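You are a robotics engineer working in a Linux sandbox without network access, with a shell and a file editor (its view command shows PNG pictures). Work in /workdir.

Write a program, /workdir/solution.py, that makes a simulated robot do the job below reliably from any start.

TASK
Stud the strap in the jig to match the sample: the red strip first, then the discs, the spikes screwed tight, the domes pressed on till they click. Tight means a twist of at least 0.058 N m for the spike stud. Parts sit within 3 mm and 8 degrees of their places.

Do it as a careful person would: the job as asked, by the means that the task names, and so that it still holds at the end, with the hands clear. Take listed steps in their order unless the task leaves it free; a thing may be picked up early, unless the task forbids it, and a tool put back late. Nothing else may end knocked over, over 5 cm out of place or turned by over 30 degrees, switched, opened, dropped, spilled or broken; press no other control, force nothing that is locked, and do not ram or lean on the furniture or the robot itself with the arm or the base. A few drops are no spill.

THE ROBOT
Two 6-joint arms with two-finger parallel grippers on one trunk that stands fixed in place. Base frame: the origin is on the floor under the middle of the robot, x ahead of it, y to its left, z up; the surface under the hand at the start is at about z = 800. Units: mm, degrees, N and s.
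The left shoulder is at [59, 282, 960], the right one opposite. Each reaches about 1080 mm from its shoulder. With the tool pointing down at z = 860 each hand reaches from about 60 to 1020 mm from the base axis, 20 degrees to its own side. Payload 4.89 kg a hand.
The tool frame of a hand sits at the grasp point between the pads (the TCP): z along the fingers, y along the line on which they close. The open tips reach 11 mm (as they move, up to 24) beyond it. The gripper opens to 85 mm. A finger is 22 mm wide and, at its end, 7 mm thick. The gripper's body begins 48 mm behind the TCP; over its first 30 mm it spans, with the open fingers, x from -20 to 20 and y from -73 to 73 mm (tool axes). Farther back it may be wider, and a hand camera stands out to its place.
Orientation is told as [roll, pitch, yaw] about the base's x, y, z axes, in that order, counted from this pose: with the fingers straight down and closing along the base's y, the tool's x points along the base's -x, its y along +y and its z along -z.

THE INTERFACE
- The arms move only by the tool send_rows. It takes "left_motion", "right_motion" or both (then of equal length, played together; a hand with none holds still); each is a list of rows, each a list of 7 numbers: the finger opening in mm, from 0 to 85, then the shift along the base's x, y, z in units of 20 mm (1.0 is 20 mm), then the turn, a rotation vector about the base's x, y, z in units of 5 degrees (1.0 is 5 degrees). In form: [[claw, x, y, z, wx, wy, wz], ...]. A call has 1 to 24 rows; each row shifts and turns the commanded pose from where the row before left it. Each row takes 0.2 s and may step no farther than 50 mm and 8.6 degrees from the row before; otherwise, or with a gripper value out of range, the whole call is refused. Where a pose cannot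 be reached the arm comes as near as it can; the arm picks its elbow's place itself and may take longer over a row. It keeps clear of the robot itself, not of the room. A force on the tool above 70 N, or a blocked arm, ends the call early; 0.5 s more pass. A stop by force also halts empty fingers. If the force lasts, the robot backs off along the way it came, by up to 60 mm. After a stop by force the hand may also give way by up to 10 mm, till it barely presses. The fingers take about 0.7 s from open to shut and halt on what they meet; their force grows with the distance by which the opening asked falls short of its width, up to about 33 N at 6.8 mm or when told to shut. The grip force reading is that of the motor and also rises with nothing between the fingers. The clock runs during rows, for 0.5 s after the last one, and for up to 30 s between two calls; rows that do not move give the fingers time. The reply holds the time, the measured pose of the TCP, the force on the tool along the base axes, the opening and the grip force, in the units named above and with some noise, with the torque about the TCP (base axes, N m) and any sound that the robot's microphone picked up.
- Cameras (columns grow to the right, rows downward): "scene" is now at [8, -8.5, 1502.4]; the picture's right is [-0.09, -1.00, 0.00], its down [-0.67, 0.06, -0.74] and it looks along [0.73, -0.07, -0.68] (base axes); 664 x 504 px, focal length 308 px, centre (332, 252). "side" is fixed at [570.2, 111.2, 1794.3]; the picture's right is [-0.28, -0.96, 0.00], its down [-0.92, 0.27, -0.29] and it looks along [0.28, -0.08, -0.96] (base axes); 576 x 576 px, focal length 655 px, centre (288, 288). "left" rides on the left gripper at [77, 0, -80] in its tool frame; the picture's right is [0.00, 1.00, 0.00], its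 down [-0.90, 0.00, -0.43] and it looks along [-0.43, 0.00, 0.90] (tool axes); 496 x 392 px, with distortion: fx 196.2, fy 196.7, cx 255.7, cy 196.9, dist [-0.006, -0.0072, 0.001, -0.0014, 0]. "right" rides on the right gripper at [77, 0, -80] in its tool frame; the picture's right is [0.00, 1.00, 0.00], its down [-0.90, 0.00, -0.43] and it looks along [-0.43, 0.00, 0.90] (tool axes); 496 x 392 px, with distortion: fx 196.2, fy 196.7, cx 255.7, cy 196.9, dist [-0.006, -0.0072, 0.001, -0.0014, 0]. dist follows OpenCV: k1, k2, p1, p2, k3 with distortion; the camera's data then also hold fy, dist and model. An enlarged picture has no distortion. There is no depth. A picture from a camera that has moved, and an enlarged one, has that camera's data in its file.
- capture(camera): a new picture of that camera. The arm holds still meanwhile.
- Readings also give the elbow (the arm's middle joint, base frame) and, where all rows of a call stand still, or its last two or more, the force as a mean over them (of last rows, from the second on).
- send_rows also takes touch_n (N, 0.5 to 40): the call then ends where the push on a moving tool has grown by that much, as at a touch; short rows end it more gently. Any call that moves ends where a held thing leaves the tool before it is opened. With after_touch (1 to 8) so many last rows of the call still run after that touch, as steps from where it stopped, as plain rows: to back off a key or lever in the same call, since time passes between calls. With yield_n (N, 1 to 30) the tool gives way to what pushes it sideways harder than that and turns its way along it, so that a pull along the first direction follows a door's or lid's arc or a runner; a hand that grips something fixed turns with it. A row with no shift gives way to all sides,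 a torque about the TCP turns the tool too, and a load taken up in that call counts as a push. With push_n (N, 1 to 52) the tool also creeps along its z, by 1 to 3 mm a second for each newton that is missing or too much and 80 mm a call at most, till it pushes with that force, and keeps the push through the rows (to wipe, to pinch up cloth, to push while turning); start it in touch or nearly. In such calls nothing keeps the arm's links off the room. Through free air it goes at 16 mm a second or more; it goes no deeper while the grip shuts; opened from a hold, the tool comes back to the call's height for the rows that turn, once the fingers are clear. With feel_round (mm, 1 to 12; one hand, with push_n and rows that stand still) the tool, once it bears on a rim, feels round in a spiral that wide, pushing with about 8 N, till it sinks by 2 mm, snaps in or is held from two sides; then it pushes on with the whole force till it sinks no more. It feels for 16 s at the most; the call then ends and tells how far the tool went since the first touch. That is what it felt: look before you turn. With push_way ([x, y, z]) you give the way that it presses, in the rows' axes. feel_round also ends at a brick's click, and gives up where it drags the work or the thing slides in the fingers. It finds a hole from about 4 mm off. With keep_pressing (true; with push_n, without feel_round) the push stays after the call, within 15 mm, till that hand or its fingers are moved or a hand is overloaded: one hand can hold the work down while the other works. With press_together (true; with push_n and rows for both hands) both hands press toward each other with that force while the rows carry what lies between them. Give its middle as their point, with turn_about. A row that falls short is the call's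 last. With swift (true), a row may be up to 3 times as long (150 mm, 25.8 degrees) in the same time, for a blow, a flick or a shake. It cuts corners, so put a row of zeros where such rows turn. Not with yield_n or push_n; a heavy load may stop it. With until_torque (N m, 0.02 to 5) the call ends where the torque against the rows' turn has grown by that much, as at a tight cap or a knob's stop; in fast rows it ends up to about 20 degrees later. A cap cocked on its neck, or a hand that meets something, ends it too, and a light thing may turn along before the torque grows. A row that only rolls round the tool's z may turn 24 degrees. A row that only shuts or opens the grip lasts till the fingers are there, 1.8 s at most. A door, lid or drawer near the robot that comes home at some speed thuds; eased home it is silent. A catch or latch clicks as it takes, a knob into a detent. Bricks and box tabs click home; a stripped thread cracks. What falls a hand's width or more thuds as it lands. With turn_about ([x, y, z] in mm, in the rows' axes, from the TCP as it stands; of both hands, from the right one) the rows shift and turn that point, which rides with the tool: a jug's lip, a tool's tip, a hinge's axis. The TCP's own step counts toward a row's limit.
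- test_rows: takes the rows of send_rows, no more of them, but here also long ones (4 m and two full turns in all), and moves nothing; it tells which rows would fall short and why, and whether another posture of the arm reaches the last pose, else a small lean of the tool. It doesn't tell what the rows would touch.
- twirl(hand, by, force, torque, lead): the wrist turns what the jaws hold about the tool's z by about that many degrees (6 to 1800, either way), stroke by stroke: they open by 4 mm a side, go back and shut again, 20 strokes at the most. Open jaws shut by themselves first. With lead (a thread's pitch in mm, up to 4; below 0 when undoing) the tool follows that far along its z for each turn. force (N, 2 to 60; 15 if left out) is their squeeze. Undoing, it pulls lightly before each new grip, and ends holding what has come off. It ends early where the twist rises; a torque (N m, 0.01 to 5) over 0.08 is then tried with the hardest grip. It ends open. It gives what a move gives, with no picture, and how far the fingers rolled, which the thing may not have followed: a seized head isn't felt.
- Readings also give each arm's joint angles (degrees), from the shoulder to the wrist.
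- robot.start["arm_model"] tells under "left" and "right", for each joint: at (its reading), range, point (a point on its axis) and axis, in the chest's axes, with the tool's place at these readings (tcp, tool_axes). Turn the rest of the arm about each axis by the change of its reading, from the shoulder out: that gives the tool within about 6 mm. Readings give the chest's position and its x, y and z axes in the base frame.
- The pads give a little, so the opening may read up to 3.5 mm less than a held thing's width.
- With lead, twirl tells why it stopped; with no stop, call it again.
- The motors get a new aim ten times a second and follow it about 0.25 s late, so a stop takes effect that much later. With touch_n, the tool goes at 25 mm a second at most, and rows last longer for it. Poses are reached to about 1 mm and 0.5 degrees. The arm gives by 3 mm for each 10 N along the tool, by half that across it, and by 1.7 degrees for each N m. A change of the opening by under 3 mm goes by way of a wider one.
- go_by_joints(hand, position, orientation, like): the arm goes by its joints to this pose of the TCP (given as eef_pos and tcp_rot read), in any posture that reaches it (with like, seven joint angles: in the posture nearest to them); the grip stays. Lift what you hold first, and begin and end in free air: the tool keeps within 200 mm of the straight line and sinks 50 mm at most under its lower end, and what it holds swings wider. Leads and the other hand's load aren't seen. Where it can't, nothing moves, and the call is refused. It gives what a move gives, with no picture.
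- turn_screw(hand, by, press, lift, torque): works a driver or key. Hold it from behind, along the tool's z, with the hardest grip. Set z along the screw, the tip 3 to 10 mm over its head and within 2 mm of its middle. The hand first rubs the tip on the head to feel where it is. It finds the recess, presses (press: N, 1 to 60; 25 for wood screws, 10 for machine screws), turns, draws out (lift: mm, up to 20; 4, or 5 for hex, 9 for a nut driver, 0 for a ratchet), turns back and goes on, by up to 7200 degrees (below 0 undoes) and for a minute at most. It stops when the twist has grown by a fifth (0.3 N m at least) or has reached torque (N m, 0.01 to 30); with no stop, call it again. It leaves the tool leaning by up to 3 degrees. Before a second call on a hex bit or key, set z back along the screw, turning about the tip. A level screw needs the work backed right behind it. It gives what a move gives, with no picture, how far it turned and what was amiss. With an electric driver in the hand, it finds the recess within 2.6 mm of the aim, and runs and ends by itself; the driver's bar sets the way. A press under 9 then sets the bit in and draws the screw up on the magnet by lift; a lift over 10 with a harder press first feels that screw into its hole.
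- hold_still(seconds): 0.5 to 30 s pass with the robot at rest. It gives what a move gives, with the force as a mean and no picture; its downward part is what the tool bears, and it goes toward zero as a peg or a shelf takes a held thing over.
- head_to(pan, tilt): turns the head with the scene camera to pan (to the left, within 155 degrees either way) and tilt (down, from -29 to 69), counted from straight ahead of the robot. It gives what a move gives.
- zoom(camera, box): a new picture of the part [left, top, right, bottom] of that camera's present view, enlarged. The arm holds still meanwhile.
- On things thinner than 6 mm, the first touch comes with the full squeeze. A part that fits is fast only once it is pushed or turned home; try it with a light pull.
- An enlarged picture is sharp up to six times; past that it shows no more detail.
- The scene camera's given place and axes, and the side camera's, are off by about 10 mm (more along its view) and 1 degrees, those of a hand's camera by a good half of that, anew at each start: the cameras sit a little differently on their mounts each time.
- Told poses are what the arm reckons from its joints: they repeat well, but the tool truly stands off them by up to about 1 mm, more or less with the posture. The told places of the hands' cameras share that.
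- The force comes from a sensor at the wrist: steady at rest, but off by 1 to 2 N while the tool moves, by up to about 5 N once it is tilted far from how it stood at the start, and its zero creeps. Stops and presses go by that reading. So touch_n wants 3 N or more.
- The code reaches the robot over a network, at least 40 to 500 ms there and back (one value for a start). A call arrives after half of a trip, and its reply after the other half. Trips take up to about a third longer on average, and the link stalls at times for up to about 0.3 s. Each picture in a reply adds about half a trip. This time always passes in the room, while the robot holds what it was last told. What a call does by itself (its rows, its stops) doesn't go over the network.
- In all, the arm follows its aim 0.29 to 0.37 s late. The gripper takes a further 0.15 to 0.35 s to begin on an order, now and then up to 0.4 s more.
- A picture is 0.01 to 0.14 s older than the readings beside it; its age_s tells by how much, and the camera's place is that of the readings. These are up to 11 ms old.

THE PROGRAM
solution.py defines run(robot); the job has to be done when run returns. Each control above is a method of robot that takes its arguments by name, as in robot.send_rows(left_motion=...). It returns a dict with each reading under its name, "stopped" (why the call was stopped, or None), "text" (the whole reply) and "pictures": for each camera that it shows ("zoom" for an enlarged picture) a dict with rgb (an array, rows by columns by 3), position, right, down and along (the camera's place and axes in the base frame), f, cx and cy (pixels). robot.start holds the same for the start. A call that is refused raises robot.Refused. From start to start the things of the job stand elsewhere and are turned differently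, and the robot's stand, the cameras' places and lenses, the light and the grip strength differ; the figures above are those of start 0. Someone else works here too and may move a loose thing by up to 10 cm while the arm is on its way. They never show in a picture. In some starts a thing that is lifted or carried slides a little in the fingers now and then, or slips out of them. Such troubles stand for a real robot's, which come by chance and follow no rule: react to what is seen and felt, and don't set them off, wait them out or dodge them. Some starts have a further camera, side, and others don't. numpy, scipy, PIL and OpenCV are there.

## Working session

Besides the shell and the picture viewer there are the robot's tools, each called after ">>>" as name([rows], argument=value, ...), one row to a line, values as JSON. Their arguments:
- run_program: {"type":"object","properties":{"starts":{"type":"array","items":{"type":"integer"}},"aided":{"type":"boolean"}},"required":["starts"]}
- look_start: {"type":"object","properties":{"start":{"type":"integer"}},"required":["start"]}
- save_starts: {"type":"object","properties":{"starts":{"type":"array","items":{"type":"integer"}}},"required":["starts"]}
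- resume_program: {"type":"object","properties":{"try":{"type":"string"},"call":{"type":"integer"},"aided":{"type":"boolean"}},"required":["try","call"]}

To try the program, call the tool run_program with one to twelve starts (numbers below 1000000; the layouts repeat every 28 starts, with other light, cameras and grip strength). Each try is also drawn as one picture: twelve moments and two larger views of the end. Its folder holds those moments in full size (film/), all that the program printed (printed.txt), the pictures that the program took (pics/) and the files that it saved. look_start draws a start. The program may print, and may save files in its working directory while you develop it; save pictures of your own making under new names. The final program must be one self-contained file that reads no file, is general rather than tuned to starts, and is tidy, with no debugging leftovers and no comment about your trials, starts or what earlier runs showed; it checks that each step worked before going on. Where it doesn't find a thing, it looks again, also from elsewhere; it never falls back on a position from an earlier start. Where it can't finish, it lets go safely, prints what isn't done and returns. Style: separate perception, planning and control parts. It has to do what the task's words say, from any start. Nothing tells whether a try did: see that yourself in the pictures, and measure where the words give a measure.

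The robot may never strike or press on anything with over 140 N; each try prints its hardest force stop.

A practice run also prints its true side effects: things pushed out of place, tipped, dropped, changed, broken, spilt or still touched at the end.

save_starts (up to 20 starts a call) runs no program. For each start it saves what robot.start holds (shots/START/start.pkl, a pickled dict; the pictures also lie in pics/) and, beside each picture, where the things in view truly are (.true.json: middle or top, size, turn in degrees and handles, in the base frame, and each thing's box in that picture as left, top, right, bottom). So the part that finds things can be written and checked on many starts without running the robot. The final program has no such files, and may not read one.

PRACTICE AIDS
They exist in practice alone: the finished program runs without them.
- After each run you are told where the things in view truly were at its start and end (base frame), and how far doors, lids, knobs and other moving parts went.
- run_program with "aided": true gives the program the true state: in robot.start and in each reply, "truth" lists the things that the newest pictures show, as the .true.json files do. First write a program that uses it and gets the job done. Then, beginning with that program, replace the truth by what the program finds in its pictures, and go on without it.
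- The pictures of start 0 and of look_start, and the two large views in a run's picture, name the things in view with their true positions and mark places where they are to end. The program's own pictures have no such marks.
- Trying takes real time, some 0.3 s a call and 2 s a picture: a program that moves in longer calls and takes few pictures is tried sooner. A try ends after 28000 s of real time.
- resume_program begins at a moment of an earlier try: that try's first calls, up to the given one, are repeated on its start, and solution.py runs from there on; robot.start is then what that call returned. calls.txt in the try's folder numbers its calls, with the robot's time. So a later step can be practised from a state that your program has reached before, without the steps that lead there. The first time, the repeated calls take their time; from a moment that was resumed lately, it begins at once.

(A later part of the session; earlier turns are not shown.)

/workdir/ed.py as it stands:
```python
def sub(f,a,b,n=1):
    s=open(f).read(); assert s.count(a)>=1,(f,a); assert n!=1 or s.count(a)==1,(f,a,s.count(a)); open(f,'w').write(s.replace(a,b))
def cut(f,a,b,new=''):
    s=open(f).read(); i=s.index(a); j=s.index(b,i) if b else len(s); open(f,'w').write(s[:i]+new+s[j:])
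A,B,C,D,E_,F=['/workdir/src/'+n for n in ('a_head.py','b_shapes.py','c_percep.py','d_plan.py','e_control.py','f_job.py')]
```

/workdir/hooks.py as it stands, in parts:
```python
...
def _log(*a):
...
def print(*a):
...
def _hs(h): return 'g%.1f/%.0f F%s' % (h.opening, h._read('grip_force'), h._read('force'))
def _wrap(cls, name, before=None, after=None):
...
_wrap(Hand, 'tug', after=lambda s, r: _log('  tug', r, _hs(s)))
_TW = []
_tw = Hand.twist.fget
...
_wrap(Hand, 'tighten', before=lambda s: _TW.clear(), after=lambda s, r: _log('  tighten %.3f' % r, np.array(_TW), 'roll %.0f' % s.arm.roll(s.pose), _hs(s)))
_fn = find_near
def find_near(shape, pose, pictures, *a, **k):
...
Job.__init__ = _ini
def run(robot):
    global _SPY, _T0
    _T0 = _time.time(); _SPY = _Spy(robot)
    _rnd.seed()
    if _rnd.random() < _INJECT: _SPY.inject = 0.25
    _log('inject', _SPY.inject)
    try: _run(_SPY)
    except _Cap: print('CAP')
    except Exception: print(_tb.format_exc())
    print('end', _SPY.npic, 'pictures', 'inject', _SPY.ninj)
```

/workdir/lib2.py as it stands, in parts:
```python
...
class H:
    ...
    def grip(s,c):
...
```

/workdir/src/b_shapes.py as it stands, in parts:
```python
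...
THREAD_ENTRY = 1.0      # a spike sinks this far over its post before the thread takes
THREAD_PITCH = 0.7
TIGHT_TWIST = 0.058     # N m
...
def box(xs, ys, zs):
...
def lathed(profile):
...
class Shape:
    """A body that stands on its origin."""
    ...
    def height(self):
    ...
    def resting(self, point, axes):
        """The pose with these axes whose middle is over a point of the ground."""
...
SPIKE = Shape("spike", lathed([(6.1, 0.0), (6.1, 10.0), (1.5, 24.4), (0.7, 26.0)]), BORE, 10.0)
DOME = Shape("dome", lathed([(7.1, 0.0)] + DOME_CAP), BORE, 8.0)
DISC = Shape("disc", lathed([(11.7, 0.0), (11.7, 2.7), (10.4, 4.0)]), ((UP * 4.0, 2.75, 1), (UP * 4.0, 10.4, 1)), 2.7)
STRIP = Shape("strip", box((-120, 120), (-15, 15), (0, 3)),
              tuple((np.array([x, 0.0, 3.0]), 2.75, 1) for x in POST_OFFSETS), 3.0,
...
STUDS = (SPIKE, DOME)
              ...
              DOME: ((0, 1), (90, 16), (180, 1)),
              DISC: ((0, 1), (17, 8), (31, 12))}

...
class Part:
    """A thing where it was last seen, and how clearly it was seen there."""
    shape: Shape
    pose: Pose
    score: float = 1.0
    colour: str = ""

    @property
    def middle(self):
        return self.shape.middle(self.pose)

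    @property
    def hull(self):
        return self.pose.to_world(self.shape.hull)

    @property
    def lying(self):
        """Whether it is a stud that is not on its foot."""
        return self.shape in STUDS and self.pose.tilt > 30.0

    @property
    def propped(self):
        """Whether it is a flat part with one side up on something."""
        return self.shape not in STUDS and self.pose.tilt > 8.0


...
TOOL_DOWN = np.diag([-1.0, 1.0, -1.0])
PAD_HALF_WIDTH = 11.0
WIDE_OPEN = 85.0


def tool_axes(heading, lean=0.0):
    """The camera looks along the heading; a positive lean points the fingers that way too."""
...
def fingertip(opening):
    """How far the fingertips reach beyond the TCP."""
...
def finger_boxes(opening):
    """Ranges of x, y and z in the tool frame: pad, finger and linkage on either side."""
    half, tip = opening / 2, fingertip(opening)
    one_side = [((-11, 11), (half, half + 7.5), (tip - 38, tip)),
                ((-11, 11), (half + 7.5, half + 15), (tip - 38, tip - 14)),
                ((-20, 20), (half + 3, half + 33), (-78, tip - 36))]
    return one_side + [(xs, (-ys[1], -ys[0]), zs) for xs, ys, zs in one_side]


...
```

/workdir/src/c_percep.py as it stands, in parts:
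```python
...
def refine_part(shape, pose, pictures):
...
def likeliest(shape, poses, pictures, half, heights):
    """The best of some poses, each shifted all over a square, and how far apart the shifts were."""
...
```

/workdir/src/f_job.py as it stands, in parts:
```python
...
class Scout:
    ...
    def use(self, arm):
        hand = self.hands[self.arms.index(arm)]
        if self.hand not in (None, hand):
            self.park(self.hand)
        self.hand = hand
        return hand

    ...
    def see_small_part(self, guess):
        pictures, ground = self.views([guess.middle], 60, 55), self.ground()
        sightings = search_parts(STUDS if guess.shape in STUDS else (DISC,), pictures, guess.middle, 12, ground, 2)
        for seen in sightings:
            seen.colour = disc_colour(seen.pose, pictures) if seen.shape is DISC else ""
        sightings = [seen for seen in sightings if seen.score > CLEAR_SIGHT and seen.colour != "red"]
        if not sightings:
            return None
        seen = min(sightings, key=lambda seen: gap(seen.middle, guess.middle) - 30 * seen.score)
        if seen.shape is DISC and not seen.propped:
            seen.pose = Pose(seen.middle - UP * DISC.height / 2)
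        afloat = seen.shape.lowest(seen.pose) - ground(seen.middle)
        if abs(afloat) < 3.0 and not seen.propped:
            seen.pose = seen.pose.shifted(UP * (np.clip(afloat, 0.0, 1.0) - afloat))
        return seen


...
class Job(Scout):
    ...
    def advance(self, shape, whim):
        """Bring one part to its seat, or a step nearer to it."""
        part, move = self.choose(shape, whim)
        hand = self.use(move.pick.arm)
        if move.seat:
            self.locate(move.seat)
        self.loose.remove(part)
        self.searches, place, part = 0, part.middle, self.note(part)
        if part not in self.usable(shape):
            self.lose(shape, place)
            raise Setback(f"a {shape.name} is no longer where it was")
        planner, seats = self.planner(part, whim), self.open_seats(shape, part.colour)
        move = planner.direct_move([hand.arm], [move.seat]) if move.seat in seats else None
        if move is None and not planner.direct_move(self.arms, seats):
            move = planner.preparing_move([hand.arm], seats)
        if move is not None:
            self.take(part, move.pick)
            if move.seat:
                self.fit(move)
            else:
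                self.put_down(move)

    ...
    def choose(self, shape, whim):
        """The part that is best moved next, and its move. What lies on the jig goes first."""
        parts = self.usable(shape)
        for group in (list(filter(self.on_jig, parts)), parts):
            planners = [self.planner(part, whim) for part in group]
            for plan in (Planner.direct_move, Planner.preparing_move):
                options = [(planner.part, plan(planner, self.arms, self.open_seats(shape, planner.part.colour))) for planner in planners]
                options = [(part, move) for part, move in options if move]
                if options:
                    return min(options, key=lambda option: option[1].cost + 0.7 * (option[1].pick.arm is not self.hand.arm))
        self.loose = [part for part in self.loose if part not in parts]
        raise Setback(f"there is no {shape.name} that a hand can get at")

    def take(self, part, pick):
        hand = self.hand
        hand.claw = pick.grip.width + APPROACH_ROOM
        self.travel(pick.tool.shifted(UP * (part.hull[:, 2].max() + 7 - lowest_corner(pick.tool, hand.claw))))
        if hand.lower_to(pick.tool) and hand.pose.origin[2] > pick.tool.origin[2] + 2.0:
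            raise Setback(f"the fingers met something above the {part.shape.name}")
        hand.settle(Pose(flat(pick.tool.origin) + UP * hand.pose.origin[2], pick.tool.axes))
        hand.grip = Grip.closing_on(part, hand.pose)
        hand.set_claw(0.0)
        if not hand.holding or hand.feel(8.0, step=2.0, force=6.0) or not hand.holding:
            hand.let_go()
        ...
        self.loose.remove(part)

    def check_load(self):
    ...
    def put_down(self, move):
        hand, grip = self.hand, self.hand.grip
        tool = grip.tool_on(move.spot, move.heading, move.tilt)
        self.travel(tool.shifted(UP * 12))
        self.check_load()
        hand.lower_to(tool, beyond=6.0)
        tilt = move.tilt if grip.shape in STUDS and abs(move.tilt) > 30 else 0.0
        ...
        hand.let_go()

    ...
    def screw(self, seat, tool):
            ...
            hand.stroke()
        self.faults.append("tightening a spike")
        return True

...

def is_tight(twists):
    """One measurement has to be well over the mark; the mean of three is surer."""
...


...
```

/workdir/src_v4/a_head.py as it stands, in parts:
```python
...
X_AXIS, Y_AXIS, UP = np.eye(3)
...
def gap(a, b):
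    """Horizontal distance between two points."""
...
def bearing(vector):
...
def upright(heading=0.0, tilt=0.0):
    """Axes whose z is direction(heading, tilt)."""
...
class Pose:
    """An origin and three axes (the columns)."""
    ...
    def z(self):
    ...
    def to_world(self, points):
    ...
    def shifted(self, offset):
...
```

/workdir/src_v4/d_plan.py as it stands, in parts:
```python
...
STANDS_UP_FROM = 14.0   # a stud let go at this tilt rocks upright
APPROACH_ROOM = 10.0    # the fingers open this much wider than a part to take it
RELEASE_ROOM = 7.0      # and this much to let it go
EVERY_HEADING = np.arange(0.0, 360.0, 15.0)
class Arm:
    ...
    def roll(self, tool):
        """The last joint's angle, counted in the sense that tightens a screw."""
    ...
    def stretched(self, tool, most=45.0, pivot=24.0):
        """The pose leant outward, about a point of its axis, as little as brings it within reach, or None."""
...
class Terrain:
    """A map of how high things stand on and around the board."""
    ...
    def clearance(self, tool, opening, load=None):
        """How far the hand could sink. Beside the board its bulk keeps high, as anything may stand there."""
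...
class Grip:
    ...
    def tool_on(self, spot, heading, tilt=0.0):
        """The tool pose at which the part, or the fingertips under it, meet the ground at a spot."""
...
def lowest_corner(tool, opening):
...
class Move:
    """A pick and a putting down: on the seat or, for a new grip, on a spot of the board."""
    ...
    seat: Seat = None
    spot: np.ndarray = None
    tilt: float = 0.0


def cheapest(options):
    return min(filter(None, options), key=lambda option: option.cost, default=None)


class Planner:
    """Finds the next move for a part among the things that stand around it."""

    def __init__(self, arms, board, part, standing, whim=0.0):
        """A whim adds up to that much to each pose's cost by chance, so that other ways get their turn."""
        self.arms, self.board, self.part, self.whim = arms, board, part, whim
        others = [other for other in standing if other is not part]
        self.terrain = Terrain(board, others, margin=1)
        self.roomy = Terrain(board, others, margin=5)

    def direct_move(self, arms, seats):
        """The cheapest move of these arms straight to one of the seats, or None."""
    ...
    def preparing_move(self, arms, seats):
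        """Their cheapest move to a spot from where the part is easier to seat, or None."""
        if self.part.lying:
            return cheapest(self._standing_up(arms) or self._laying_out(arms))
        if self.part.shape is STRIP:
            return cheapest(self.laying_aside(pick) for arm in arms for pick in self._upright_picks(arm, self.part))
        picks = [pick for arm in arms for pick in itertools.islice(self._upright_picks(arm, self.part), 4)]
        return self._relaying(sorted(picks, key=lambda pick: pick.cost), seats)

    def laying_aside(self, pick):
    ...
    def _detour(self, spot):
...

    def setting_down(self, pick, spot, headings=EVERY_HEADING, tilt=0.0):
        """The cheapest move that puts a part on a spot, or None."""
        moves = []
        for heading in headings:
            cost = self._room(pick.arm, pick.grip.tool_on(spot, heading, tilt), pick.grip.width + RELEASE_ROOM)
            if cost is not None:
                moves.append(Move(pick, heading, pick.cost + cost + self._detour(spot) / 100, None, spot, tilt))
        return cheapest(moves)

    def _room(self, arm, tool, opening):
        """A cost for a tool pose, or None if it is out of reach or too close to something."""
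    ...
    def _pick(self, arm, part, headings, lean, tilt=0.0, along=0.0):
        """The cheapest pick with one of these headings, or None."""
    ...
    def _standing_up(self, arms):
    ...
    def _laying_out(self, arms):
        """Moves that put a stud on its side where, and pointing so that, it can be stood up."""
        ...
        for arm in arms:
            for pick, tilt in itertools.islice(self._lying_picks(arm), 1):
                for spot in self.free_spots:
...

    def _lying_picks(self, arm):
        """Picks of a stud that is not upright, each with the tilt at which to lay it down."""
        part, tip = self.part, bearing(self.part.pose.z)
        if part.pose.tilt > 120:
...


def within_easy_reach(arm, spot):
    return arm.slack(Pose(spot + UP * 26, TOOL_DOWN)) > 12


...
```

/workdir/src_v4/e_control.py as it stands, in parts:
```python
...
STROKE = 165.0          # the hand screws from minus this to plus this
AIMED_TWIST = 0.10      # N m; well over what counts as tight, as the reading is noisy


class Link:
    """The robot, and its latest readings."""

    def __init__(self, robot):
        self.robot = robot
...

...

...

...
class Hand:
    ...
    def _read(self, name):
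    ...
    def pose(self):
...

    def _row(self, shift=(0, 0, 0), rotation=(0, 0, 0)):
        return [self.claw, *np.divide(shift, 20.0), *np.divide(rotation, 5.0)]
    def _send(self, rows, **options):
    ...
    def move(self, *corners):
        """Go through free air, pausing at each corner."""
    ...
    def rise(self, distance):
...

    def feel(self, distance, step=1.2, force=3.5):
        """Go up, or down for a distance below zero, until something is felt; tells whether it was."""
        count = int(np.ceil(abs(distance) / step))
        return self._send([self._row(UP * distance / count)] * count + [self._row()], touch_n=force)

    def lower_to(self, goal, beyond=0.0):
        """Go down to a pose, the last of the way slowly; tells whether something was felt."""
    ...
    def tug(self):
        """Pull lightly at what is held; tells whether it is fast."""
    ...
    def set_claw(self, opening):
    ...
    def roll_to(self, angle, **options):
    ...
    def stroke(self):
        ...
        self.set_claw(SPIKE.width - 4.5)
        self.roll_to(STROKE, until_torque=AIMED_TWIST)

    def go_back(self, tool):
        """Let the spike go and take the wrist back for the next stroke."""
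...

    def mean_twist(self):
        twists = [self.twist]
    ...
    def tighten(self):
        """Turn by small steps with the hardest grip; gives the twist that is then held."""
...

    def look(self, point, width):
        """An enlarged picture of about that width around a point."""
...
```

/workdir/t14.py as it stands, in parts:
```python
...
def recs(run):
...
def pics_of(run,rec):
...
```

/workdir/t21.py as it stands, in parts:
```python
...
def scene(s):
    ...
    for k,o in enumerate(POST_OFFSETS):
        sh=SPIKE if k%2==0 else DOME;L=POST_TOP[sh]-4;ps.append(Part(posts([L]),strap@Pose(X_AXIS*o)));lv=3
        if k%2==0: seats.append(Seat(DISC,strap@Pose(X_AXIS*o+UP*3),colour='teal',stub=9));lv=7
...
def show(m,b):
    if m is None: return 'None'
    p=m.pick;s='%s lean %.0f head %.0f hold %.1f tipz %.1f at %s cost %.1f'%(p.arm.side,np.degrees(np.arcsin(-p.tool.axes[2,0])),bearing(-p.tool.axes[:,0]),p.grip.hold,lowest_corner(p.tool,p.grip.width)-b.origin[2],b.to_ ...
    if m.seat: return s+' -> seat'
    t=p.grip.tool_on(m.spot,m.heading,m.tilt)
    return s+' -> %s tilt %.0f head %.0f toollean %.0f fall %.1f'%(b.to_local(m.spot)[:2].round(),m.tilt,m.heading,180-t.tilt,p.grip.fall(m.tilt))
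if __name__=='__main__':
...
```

View /workdir/v/a.png

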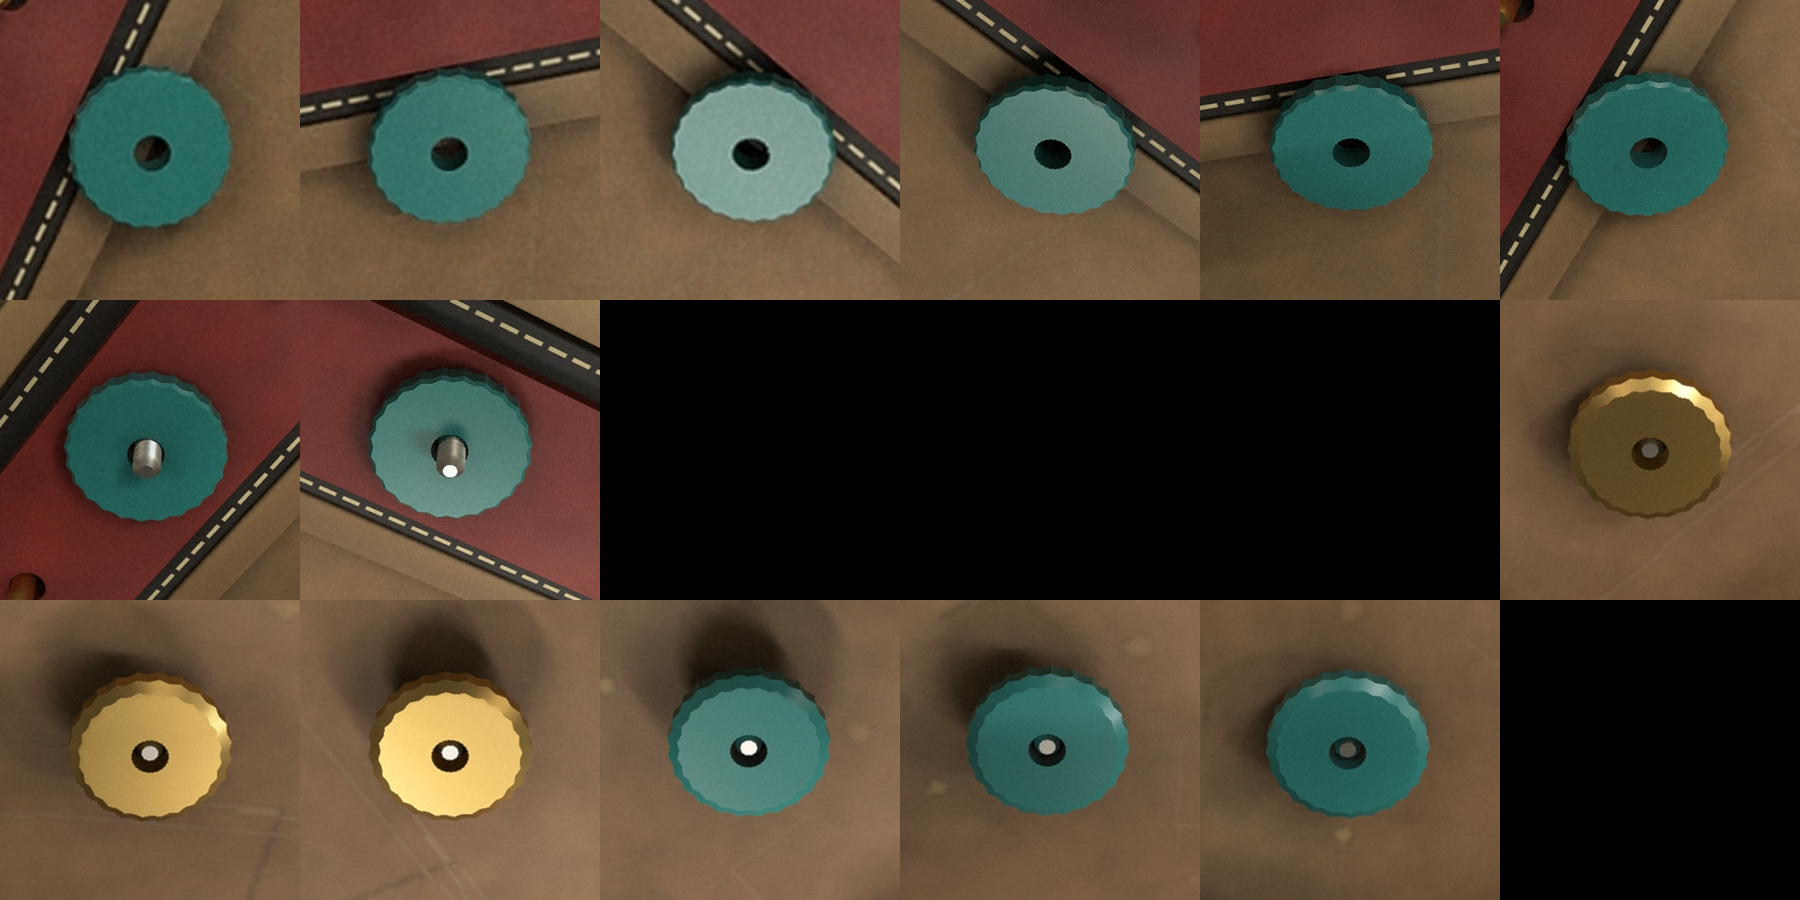

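```bash
cd /workdir; python3 - <<'E'
from ed import *
sub(B,'''DISC = Shape("disc", lathed([(11.7, 0.0), (11.7, 2.7), (10.4, 4.0)]), ((UP * 4.0, 2.75, 1), (UP * 4.0, 10.4, 1)), 2.7)''',
'''DISC = Shape("disc", lathed([(11.7, 0.0), (11.7, 2.7), (10.4, 4.0)]),
             ((UP * 4.0, 2.75, 1), (UP * 4.0, 10.4, 1), (np.zeros(3), 2.75, -1), (np.zeros(3), 11.4, -1)), 2.7)''')
E
head -20 t17.py; cat > t33.py <<'E'
from t14 import *
import multiprocessing as mp
def cases():
    out=[]
    for run in sorted(r for r in os.listdir('runs') if r[:3] in('019','020')):
        n=0
        for i,r in enumerate(recs(run)):
            if r['caller'] in('see_small_part','look_closely'):
                T=[t for t in r['truth'] if 'concho' in t['name'] and gap(t['centre'],r['targets'][0])<8 and t['centre'][2]<826]
                if T and (n<3 or T[0]['tilt']>5): out.append((run,i,T[0]));n+=1
    return out
def job(c):
    run,i,t=c;r=recs(run)[i];P=pics_of(run,r);cen=np.array(t['centre'],float);res=[]
    for fl in (0,180):
        poses=[Pose(cen-a[:,2]*2,a) for a in ([upright(0,fl)] if t['tilt'] in(0,180) else [upright(h,abs(fl-min(t['tilt'],180-t['tilt']))) for h in range(0,360,45)])]
        po=likeliest(DISC,poses,P,3,(-1,0,1))[0]
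        res.append(refine_part(DISC,po,P).score)
    return run,i,t['name'][:5],t['tilt'],np.round(res,2),round(res[0]-res[1],2)
if __name__=='__main__':
    with mp.Pool(2) as p: R=p.map(job,cases())
    for r in sorted(R,key=lambda r:r[-1])[:25]: print(*r)
    print(len(R),np.median([r[-1] for r in R]))
E
OMP_NUM_THREADS=1 python3 t33.py
```

```text
from dev import *
def mk(t):
    rgb,o,a,f,c=t
    return Picture(dict(rgb=rgb,f=f,cx=c[0]+.5,cy=c[1]+.5,right=a[:,0],down=a[:,1],along=a[:,2],position=o))
C=pickle.load(open('data/discs.pkl','rb'))
if __name__=='__main__':
    ims=[]
    for c in [c for c in C if 'brass' in c['t']['name']][::5][:9]:
        P=[mk(t) for t in c['pics']];b=Pose(*c['board'])
        z=b.origin[2]+round(c['t']['centre'][2]-2-809)
        f=find_near(DISC,Pose(np.array([*c['t']['centre'][:2],z])),P,3,(2,2,.01,.01,.01,.01))
        ims+=[draw(P[0],[],(f.middle,18),260),draw(P[0],[(DISC,f.pose)],(f.middle,18),260)]
    sheet(ims,6)
019_start11 331 teal  170 [0.19 0.33] -0.14
019_start11 332 teal  170 [0.2  0.31] -0.1
019_start17 6 teal  0 [0.3  0.25] 0.05
019_start9 5 teal  0 [0.31 0.27] 0.05
019_start1 5 teal  0 [0.33 0.27] 0.06
020_start30 6 teal  0 [0.31 0.24] 0.06
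019_start17 5 teal  0 [0.36 0.28] 0.07
019_start22 5 teal  0 [0.35 0.27] 0.07
019_start4 5 teal  0 [0.33 0.26] 0.07
019_start9 6 teal  0 [0.35 0.28] 0.07
020_start34 7 teal  0 [0.32 0.25] 0.07
020_start50 6 teal  0 [0.35 0.28] 0.07
019_start1 6 teal  0 [0.35 0.27] 0.08
019_start22 6 teal  0 [0.37 0.28] 0.08
019_start25 6 teal  0 [0.37 0.29] 0.08
019_start3 5 teal  0 [0.35 0.28] 0.08
020_start29 6 teal  0 [0.36 0.28] 0.08
020_start32 6 teal  0 [0.36 0.29] 0.08
020_start37 5 teal  0 [0.36 0.28] 0.08
020_start39 7 teal  0 [0.39 0.31] 0.08
020_start51 6 teal  0 [0.37 0.29] 0.08
020_start53 6 teal  0 [0.36 0.28] 0.08
019_start11 5 teal  0 [0.38 0.29] 0.09
019_start11 6 teal  0 [0.38 0.29] 0.09
019_start2 126 teal  30 [0.32 0.23] 0.09
175 0.15
```

```bash
cd /workdir; cat src_v4/*.py > /tmp/v4.py; diff <(head -n $(wc -l < /tmp/v4.py) runs/020_start39/solution.py) /tmp/v4.py; grep -n "searches" runs/020_start39/solution.py; cat build.sh; cat x_short.py
```

```text
1625:        self.searches = 0
1633:        count, self.searches = len(self.open_seats(shape)), 0
1635:            if self.searches > MOST_SEARCHES or self.link.readings["t"] > MOST_TIME:
1659:            self.searches += 1
1661:                self.search_strip(self.searches - 1)
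1663:                self.search(shapes, around, 50, self.searches)
1672:        self.searches, place, part = 0, part.middle, self.note(part)
#!/bin/bash
# build.sh [extra.py ...] : development build; build.sh final : the plain program
cd /workdir
if [ "$1" = final ]; then cat src/*.py > solution.py; else cat src/*.py hooks.py "$@" > solution.py; fi
python3 -c "import ast;ast.parse(open('solution.py').read())" && python3 -c "import solution"
_ma = Job.mount_all
def _m(s, shape):
    if shape is SPIKE: raise Setback('enough')
    _ma(s, shape)
Job.mount_all = _m
```

```bash
cd /workdir; python3 - <<'E'
from ed import *
# ---- shapes
sub(B,'DISC: ((0, 1), (17, 8), (31, 12))}','DISC: ((0, 1), (17, 8), (31, 12), (180, 1))}')
sub(B,'''        """Whether it is a stud that is not on its foot."""
        return self.shape in STUDS and self.pose.tilt > 30.0''','''        """Whether it is a stud that is not on its foot, or a disc on its face."""
        return self.pose.tilt > (30.0 if self.shape in STUDS else 90.0)''')
sub(B,'''        return self.shape not in STUDS and self.pose.tilt > 8.0''','''        return self.shape not in STUDS and 8.0 < self.pose.tilt <= 90.0''')
sub(F,'if seen.shape is DISC and not seen.propped:','if seen.shape is DISC and not seen.propped and not seen.lying:')

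# ---- control
cut(E_,'AIMED_TWIST =','\n\n\nclass Link','''FULL_SQUEEZE_AT = 7.0   # the fingers squeeze hardest when asked to close this much beyond a part
FIRM_SQUEEZE = 28.0     # N; it tightens a spike well, and slips before the thread can come to harm
PROOF_TWIST = 1.2 * TIGHT_TWIST''')
cut(E_,'''    @property
    def twist(self):''','    def _row(')
sub(E_,'''    def feel(self, distance, step=1.2, force=3.5):
        """Go up, or down for a distance below zero, until something is felt; tells whether it was."""
        count = int(np.ceil(abs(distance) / step))
        return self._send([self._row(UP * distance / count)] * count + [self._row()], touch_n=force)''',
'''    def feel(self, distance, step=1.2, force=3.5, way=UP):
        """Go one way, or back for a distance below zero, until something is felt; tells whether it was."""
        count = int(np.ceil(abs(distance) / step))
        return self._send([self._row(way * distance / count)] * count + [self._row()], touch_n=force)''')
sub(E_,'self.roll_to(STROKE, until_torque=AIMED_TWIST)','self.roll_to(STROKE, until_torque=1.5 * PROOF_TWIST)')
cut(E_,'    def mean_twist(self):','    def look(self','''    def tighten(self, strength):
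        """Turn with a firm grip, first slowly and then on until it slips; tells whether the proof twist was felt."""
        self.set_claw(max(SPIKE.width - FULL_SQUEEZE_AT * FIRM_SQUEEZE / strength, 0.0))
        self._send([self._row()] * 2)
        proven = self.roll(48.0, step=2.0, until_torque=PROOF_TWIST)
        self.roll_to(0.0)
        return proven

''')
sub(E_,'''    @property
    def holding(self):''','''    @property
    def squeeze(self):
        return float(self._read("grip_force"))

    @property
    def holding(self):''')
cut(F,'''        hand = self.hand
        hand.rise(-0.7)''','''        self.faults.append("tightening a spike")''','''        hand, strength = self.hand, self.hand.squeeze
        hand.rise(-0.7)
        hand.stroke()
        if not hand.tug():
            hand.set_claw(0.0)
            return False
        axis = Pose(seat.pose.origin - tool.z * hand.grip.pose.origin[2], tool.axes)
        travel, advance = seat.stub - THREAD_ENTRY, THREAD_PITCH * STROKE / 180
        for stroke in range(1, int(travel / advance) + 9):
            hand.go_back(axis.shifted(UP * max(travel - advance * stroke, 0.5)))
            if advance * stroke < travel:
                hand.stroke()
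            elif hand.tighten(strength):
                print(f"a spike is tight: it stood up to {PROOF_TWIST:.3f} N m")
                return True
''')
cut(F,'def is_tight(twists):','def run(robot)')

# ---- planning
sub(D,'''APPROACH_ROOM =''','''FALLS_FLAT_FROM = 75.0  # and a disc let go at this one falls face up
PUSH_LENGTH = 30.0
APPROACH_ROOM =''')
sub(D,'''    spot: np.ndarray = None
    tilt: float = 0.0
''','''    spot: np.ndarray = None
    tilt: float = 0.0
    drop: float = 0.0

    @property
    def arm(self):
        return self.pick.arm


@dataclass(eq=False)
class Push:
    """A stroke of the shut fingers that shifts a part which cannot be gripped where it is."""
    arm: Arm
    tool: Pose
    way: np.ndarray
    cost: float
    seat = None
''')
sub(D,'''        """Their cheapest move to a spot from where the part is easier to seat, or None."""
        if self.part.lying:
            return cheapest(self._standing_up(arms) or self._laying_out(arms))''','''        """Their cheapest move to a spot from where the part is easier to seat, or None."""
        return self._regripping(arms, seats) or self._pushing(arms)

    def _regripping(self, arms, seats):
        if self.part.lying and self.part.shape is DISC:
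            return cheapest(map(self._turning_over, arms))
        if self.part.lying:
            return cheapest(self._standing_up(arms) or self._laying_out(arms))''')
sub(D,'''headings=EVERY_HEADING, tilt=0.0):
        """The cheapest move that puts a part on a spot, or None."""
        moves = []
        for heading in headings:
            cost = self._room(pick.arm, pick.grip.tool_on(spot, heading, tilt), pick.grip.width + RELEASE_ROOM)
            if cost is not None:
                moves.append(Move(pick, heading, pick.cost + cost + self._detour(spot) / 100, None, spot, tilt))''',
'''headings=EVERY_HEADING, tilt=0.0, drop=0.0):
        """The cheapest move that puts a part on a spot, or lets it drop there, or None."""
        moves = []
        for heading in headings:
            cost = self._room(pick.arm, pick.grip.tool_on(spot + UP * drop, heading, tilt), pick.grip.width + RELEASE_ROOM)
            if cost is not None:
                moves.append(Move(pick, heading, pick.cost + cost + self._detour(spot) / 100, None, spot, tilt, drop))''')
sub(D,'''            for pick, tilt in itertools.islice(self._lying_picks(arm), 1):''','''            for pick, tilt in itertools.islice(self._lying_picks(arm, self.part), 1):''')
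sub(D,'''    def _lying_picks(self, arm):
        """Picks of a stud that is not upright, each with the tilt at which to lay it down."""
        part, tip = self.part, bearing(self.part.pose.z)''','''    def _lying_picks(self, arm, part):
        """Picks of a part that is not upright, each with the tilt at which to lay it down."""
        tip = bearing(part.pose.z)''')
sub(D,'''

def within_easy_reach''','''
    def _turning_over(self, arm):
        """A move that brings a disc from its face to beyond its edge, or None."""
        pick = self._pick(arm, self.part, EVERY_HEADING, 35.0, FALLS_FLAT_FROM)
        spots = [spot for spot in self.free_spots if pick and within_easy_reach(arm, spot)][:30]
        moves = (self.setting_down(pick, spot, tilt=FALLS_FLAT_FROM, drop=drop) for drop in (10.0, 15.0, 20.0) for spot in spots)
        return next(filter(None, moves), None)

    def _pushing(self, arms):
        """A push, if possible to where the part can be gripped, or None."""
        part, hull, pushes = self.part, self.part.hull, []
        for way in map(direction, EVERY_HEADING + bearing(self.board.axes[:, 0])):
            trail = hull + np.arange(4.0, PUSH_LENGTH, 2.0)[:, None, None] * way
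            if (self.terrain.height(trail) - trail[..., 2]).max() < 1.0:
                pushes.append(cheapest(self._push(arm, way, around) for arm in arms for around in (0, 90, 180, 270)))

        def helps(push):
            there = Part(part.shape, part.pose.shifted(push.way * PUSH_LENGTH * 0.7))
            picks = self._lying_picks if there.lying else self._upright_picks
            return any(any(picks(arm, there)) for arm in self.arms)

        pushes = sorted(filter(None, pushes), key=lambda push: push.cost)
        return next(filter(helps, pushes), cheapest(pushes))

    def _push(self, arm, way, around):
        """The push one way with the hand turned that much from it, or None."""
        hull, axes = self.part.hull, tool_axes(bearing(way) + around)
        tips = box((-PAD_HALF_WIDTH, PAD_HALF_WIDTH), (-FINGER_THICKNESS, FINGER_THICKNESS), [fingertip(0.0)])
        behind = ((self.part.middle - hull) @ way).max() + (tips @ axes.T @ way).max() + 7.0
        tool = Pose(self.part.middle - way * behind + UP * fingertip(0.0), axes)
        farthest = way * PUSH_LENGTH * (way @ (tool.origin - arm.base) > 0)
        tool = arm.stretched(tool.shifted(farthest))
        if tool is None:
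            return None
        stroke = [tool.shifted(way * distance - farthest) for distance in np.linspace(0, PUSH_LENGTH, 5)]
        tool = stroke[0].shifted(UP * (1.0 - min(self.terrain.clearance(pose, 0.0) for pose in stroke)))
        corners = tool.to_world(tips)
        bite = hull[:, 2].max() - corners[np.argsort(corners @ way)[2:], 2].max()
        cost = self._room(arm, tool, 0.0)
        if cost is None or bite < 2.0 or self.with_part.clearance(tool, 0.0) < 0.0:
            return None
        return Push(arm, tool, way, 100.0 + cost + 10.0 / bite + (180.0 - tool.tilt) / 10)


def within_easy_reach''')
sub(D,'''        self.roomy = Terrain(board, others, margin=5)
''','''        self.roomy = Terrain(board, others, margin=5)
        self.with_part = Terrain(board, others + [part], margin=1)
''')
sub(B,'PAD_HALF_WIDTH = 11.0\n','PAD_HALF_WIDTH = 11.0\nFINGER_THICKNESS = 7.5\n')
sub(B,'''    one_side = [((-11, 11), (half, half + 7.5), (tip - 38, tip)),
                ((-11, 11), (half + 7.5, half + 15), (tip - 38, tip - 14)),''','''    across = (-PAD_HALF_WIDTH, PAD_HALF_WIDTH)
    one_side = [(across, (half, half + FINGER_THICKNESS), (tip - 38, tip)),
                (across, (half + FINGER_THICKNESS, half + 15), (tip - 38, tip - 14)),''')

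# ---- job
sub(F,'hand = self.use(move.pick.arm)','hand = self.use(move.arm)')
sub(F,'option[1].pick.arm is not','option[1].arm is not')
sub(F,'''        if move is not None:
            self.take(part, move.pick)''','''        if isinstance(move, Push):
            self.push(part, move)
        elif move is not None:
            self.take(part, move.pick)''')
sub(F,'''    def take(self, part, pick):''','''    def push(self, part, push):
        hand = self.hand
        hand.claw = 0.0
        self.travel(push.tool.shifted(UP * 30))
        if hand.lower_to(push.tool):
            hand.rise(1.5)
        hand.feel(PUSH_LENGTH, step=2.0, way=push.way)
        part.pose = part.pose.shifted(push.way * max((hand.pose.origin - push.tool.origin) @ push.way - 7.0, 0.0))
        hand.feel(-4.0, step=2.0, way=push.way)
        hand.rise(30.0)

    def take(self, part, pick):''')
sub(F,'''        tool = grip.tool_on(move.spot, move.heading, move.tilt)
        self.travel(tool.shifted(UP * 12))
        self.check_load()
        hand.lower_to(tool, beyond=6.0)''','''        tool = grip.tool_on(move.spot + UP * move.drop, move.heading, move.tilt)
        self.travel(tool.shifted(UP * 12))
        self.check_load()
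        hand.lower_to(tool, beyond=0.0 if move.drop else 6.0)''')
# hooks
cut('hooks.py','_TW = []','_fn = find_near','''_wrap(Hand, 'tighten', after=lambda s, r, st: _log('  tighten', r, 'strength', st, _hs(s)))
_wrap(Job, 'push', before=lambda s, part, p: _log('push', s.hand.side, part.shape.name, 'way', (p.way @ s.board.axes)[:2], 'lean %.0f' % (180 - p.tool.tilt), 'tip z %.1f' % (lowest_corner(p.tool, 0) - s.board.origin[2])))
''')
sub('t21.py','POST_TOP[sh]-4','POST_LENGTH[sh]')
sub('t21.py',"""    p=m.pick;s=""","""    if isinstance(m,Push): return 'PUSH %s way %s lean %.0f tipz %.1f cost %.1f'%(m.arm.side,(m.way@b.axes)[:2],180-m.tool.tilt,lowest_corner(m.tool,0)-b.origin[2],m.cost)
    p=m.pick;s=""")
sub('t21.py',"fall %.1f'%(b","drop %.0f fall %.1f'%(b")
sub('t21.py',"180-t.tilt,p.grip.fall","180-t.tilt,m.drop,p.grip.fall")
E
python3 chk.py; cat > t34.py <<'E'
from t21 import *
import multiprocessing as mp
def one(a):
    s,seed=a;rng=np.random.default_rng(seed);arms,b,seats,fix=scene(s);strip=[seats[0]]
    g=Terrain(b,strip+fix)
    while True:
        kind=rng.choice(['spike','dome','flip'],p=[.5,.35,.15])
        sh={'spike':SPIKE,'dome':DOME,'flip':DISC}[kind];tilt={'spike':rng.choice([90,107]),'dome':rng.choice([90,90,180]),'flip':180}[kind]
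        xy=np.array([rng.uniform(-400,320),rng.uniform(-170,170),0]);p=b.to_world(xy);p[2]=g.height(p)
        part=Part(sh,sh.resting(p,upright(rng.uniform(0,360),tilt)),colour='teal' if sh is DISC else '')
        H=g.height(part.hull)
        if (H-part.hull[:,2]).max()<0.1 and p[2]-b.origin[2]<7.5 and np.ptp(H)<3.1: break
    t=time.time();pl=Planner(arms,b,part,fix+strip+[part]);S=[x for x in seats if x.shape is part.shape]
    m=pl.preparing_move(arms,S)
    return s,kind,xy[:2].round(),round(p[2]-b.origin[2]),tilt,round(bearing(part.pose.z@b.axes)),'%.1fs'%(time.time()-t),show(m,b)
if __name__=='__main__':
    with mp.Pool(2) as P: R=P.map(one,[(s,100*s+k) for s in (5,9,11) for k in range(70)],1)
    for r in R:
        if r[1]=='flip' and r[0]==5 or r[-1][:4] in('None','PUSH'): print(*r)
    print(len(R),sum(r[-1]=='None' for r in R),sum(r[-1][:4]=='PUSH' for r in R))
E
OMP_NUM_THREADS=1 timeout 570 python3 t34.py
```

```text
undefined {'gap', 'np', 'tthings', 'H'}
attrs ['append', 'by', 'get', 'grip', 'insert', 'path', 'pose', 'rows', 'show', 'still', 'to_world', 'twirl', 'z', 'zoom']
unused ['run']
5 flip [-387.  170.] -9 180 -170 0.4s PUSH right way [1. 0.] lean 0 tipz -7.7 cost 103.7
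5 flip [-203.  133.] -9 180 119 0.3s PUSH right way [1. 0.] lean 0 tipz -7.7 cost 105.0
5 flip [-371.  -98.] -9 180 -67 0.4s PUSH right way [1. 0.] lean 0 tipz -7.7 cost 103.7
5 flip [-202.   52.] 0 180 43 0.4s PUSH right way [0.97 0.26] lean 0 tipz 1.0 cost 104.3
5 flip [-386. -160.] -9 180 102 0.5s PUSH right way [1. 0.] lean 0 tipz -7.7 cost 103.7
5 flip [-78. 164.] -9 180 -132 0.4s PUSH left way [-0.87  0.5 ] lean 0 tipz -7.7 cost 104.6
5 flip [-347.  124.] -9 180 158 0.4s PUSH right way [1. 0.] lean 0 tipz -7.7 cost 103.8
9 spike [ 20. 137.] -9 107 67 8.6s PUSH right way [-1.  0.] lean 15 tipz -7.0 cost 104.4
9 flip [-220. -163.] -9 180 -127 0.4s PUSH left way [ 1. -0.] lean 0 tipz -7.7 cost 104.1
9 flip [-141.   60.] 0 180 147 0.3s PUSH left way [ 0.97 -0.26] lean 0 tipz 1.0 cost 104.4
9 spike [-16.  12.] 7 90 -33 0.5s PUSH right way [-0. -1.] lean 0 tipz 8.0 cost 102.9
9 flip [-284.   46.] 0 180 93 0.5s PUSH left way [ 1. -0.] lean 0 tipz 1.0 cost 103.8
9 flip [-338. -123.] -9 180 -165 0.4s PUSH left way [-0. -1.] lean 0 tipz -7.7 cost 103.8
9 flip [-41. -56.] 1 180 -135 0.2s None
9 flip [-383.  120.] -9 180 -131 0.5s PUSH left way [ 1. -0.] lean 0 tipz -7.7 cost 103.6
9 flip [ 216. -106.] 0 180 -120 0.4s PUSH right way [-1.  0.] lean 0 tipz 1.0 cost 103.8
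9 flip [192. -53.] 0 180 177 0.3s PUSH right way [-0.97  0.26] lean 0 tipz 1.0 cost 104.6
9 dome [-321. -102.] -9 90 -138 0.4s PUSH left way [-0. -1.] lean 0 tipz -7.7 cost 101.2
9 dome [312. 128.] -9 90 173 0.3s None
9 spike [302. 159.] -9 90 137 0.6s PUSH right way [-0. -1.] lean 10 tipz -6.4 cost 103.8
9 flip [   2. -169.] -9 180 -132 0.4s PUSH right way [-0.97 -0.26] lean 0 tipz -7.7 cost 104.5
9 flip [-241.  -22.] 0 180 -151 0.5s PUSH left way [ 1. -0.] lean 0 tipz 1.0 cost 104.0
11 flip [187. 135.] -9 180 -98 0.3s None
11 spike [72. 83.] 0 90 -94 0.4s PUSH right way [0. 1.] lean 17 tipz 1.9 cost 106.3
11 flip [-53.  55.] 0 180 -78 0.2s None
11 flip [247.  63.] 0 180 -103 0.4s PUSH right way [0.5  0.87] lean 0 tipz 1.0 cost 104.9
11 flip [-14. 149.] -9 180 -3 0.4s None
11 flip [ 126. -143.] -9 180 -2 0.3s PUSH right way [-1.  0.] lean 0 tipz -7.7 cost 104.6
11 flip [228.   6.] 0 180 -156 0.4s PUSH right way [-1.  0.] lean 0 tipz 1.0 cost 104.2
11 flip [-294. -162.] -9 180 -11 0.5s PUSH left way [0.97 0.26] lean 0 tipz -7.7 cost 103.5
11 spike [-134.  170.] -9 107 107 4.4s PUSH left way [-0. -1.] lean 32 tipz -6.9 cost 105.6
11 flip [193.  84.] 0 180 -147 0.5s PUSH right way [ 0.5  -0.87] lean 14 tipz 1.4 cost 107.9
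11 flip [-59. 103.] 0 180 25 0.4s PUSH left way [-0.26 -0.97] lean 19 tipz 1.1 cost 107.4
11 spike [-106.  151.] -9 107 106 4.2s PUSH left way [ 0.97 -0.26] lean 20 tipz -7.6 cost 105.4
11 flip [47. 52.] 0 180 -88 0.3s None
11 flip [-49.  15.] 7 180 65 0.3s PUSH left way [-0. -1.] lean 2 tipz 8.1 cost 105.6
11 dome [129. 163.] -9 90 -33 0.6s PUSH right way [-0. -1.] lean 40 tipz -6.1 cost 107.2
210 6 31
```

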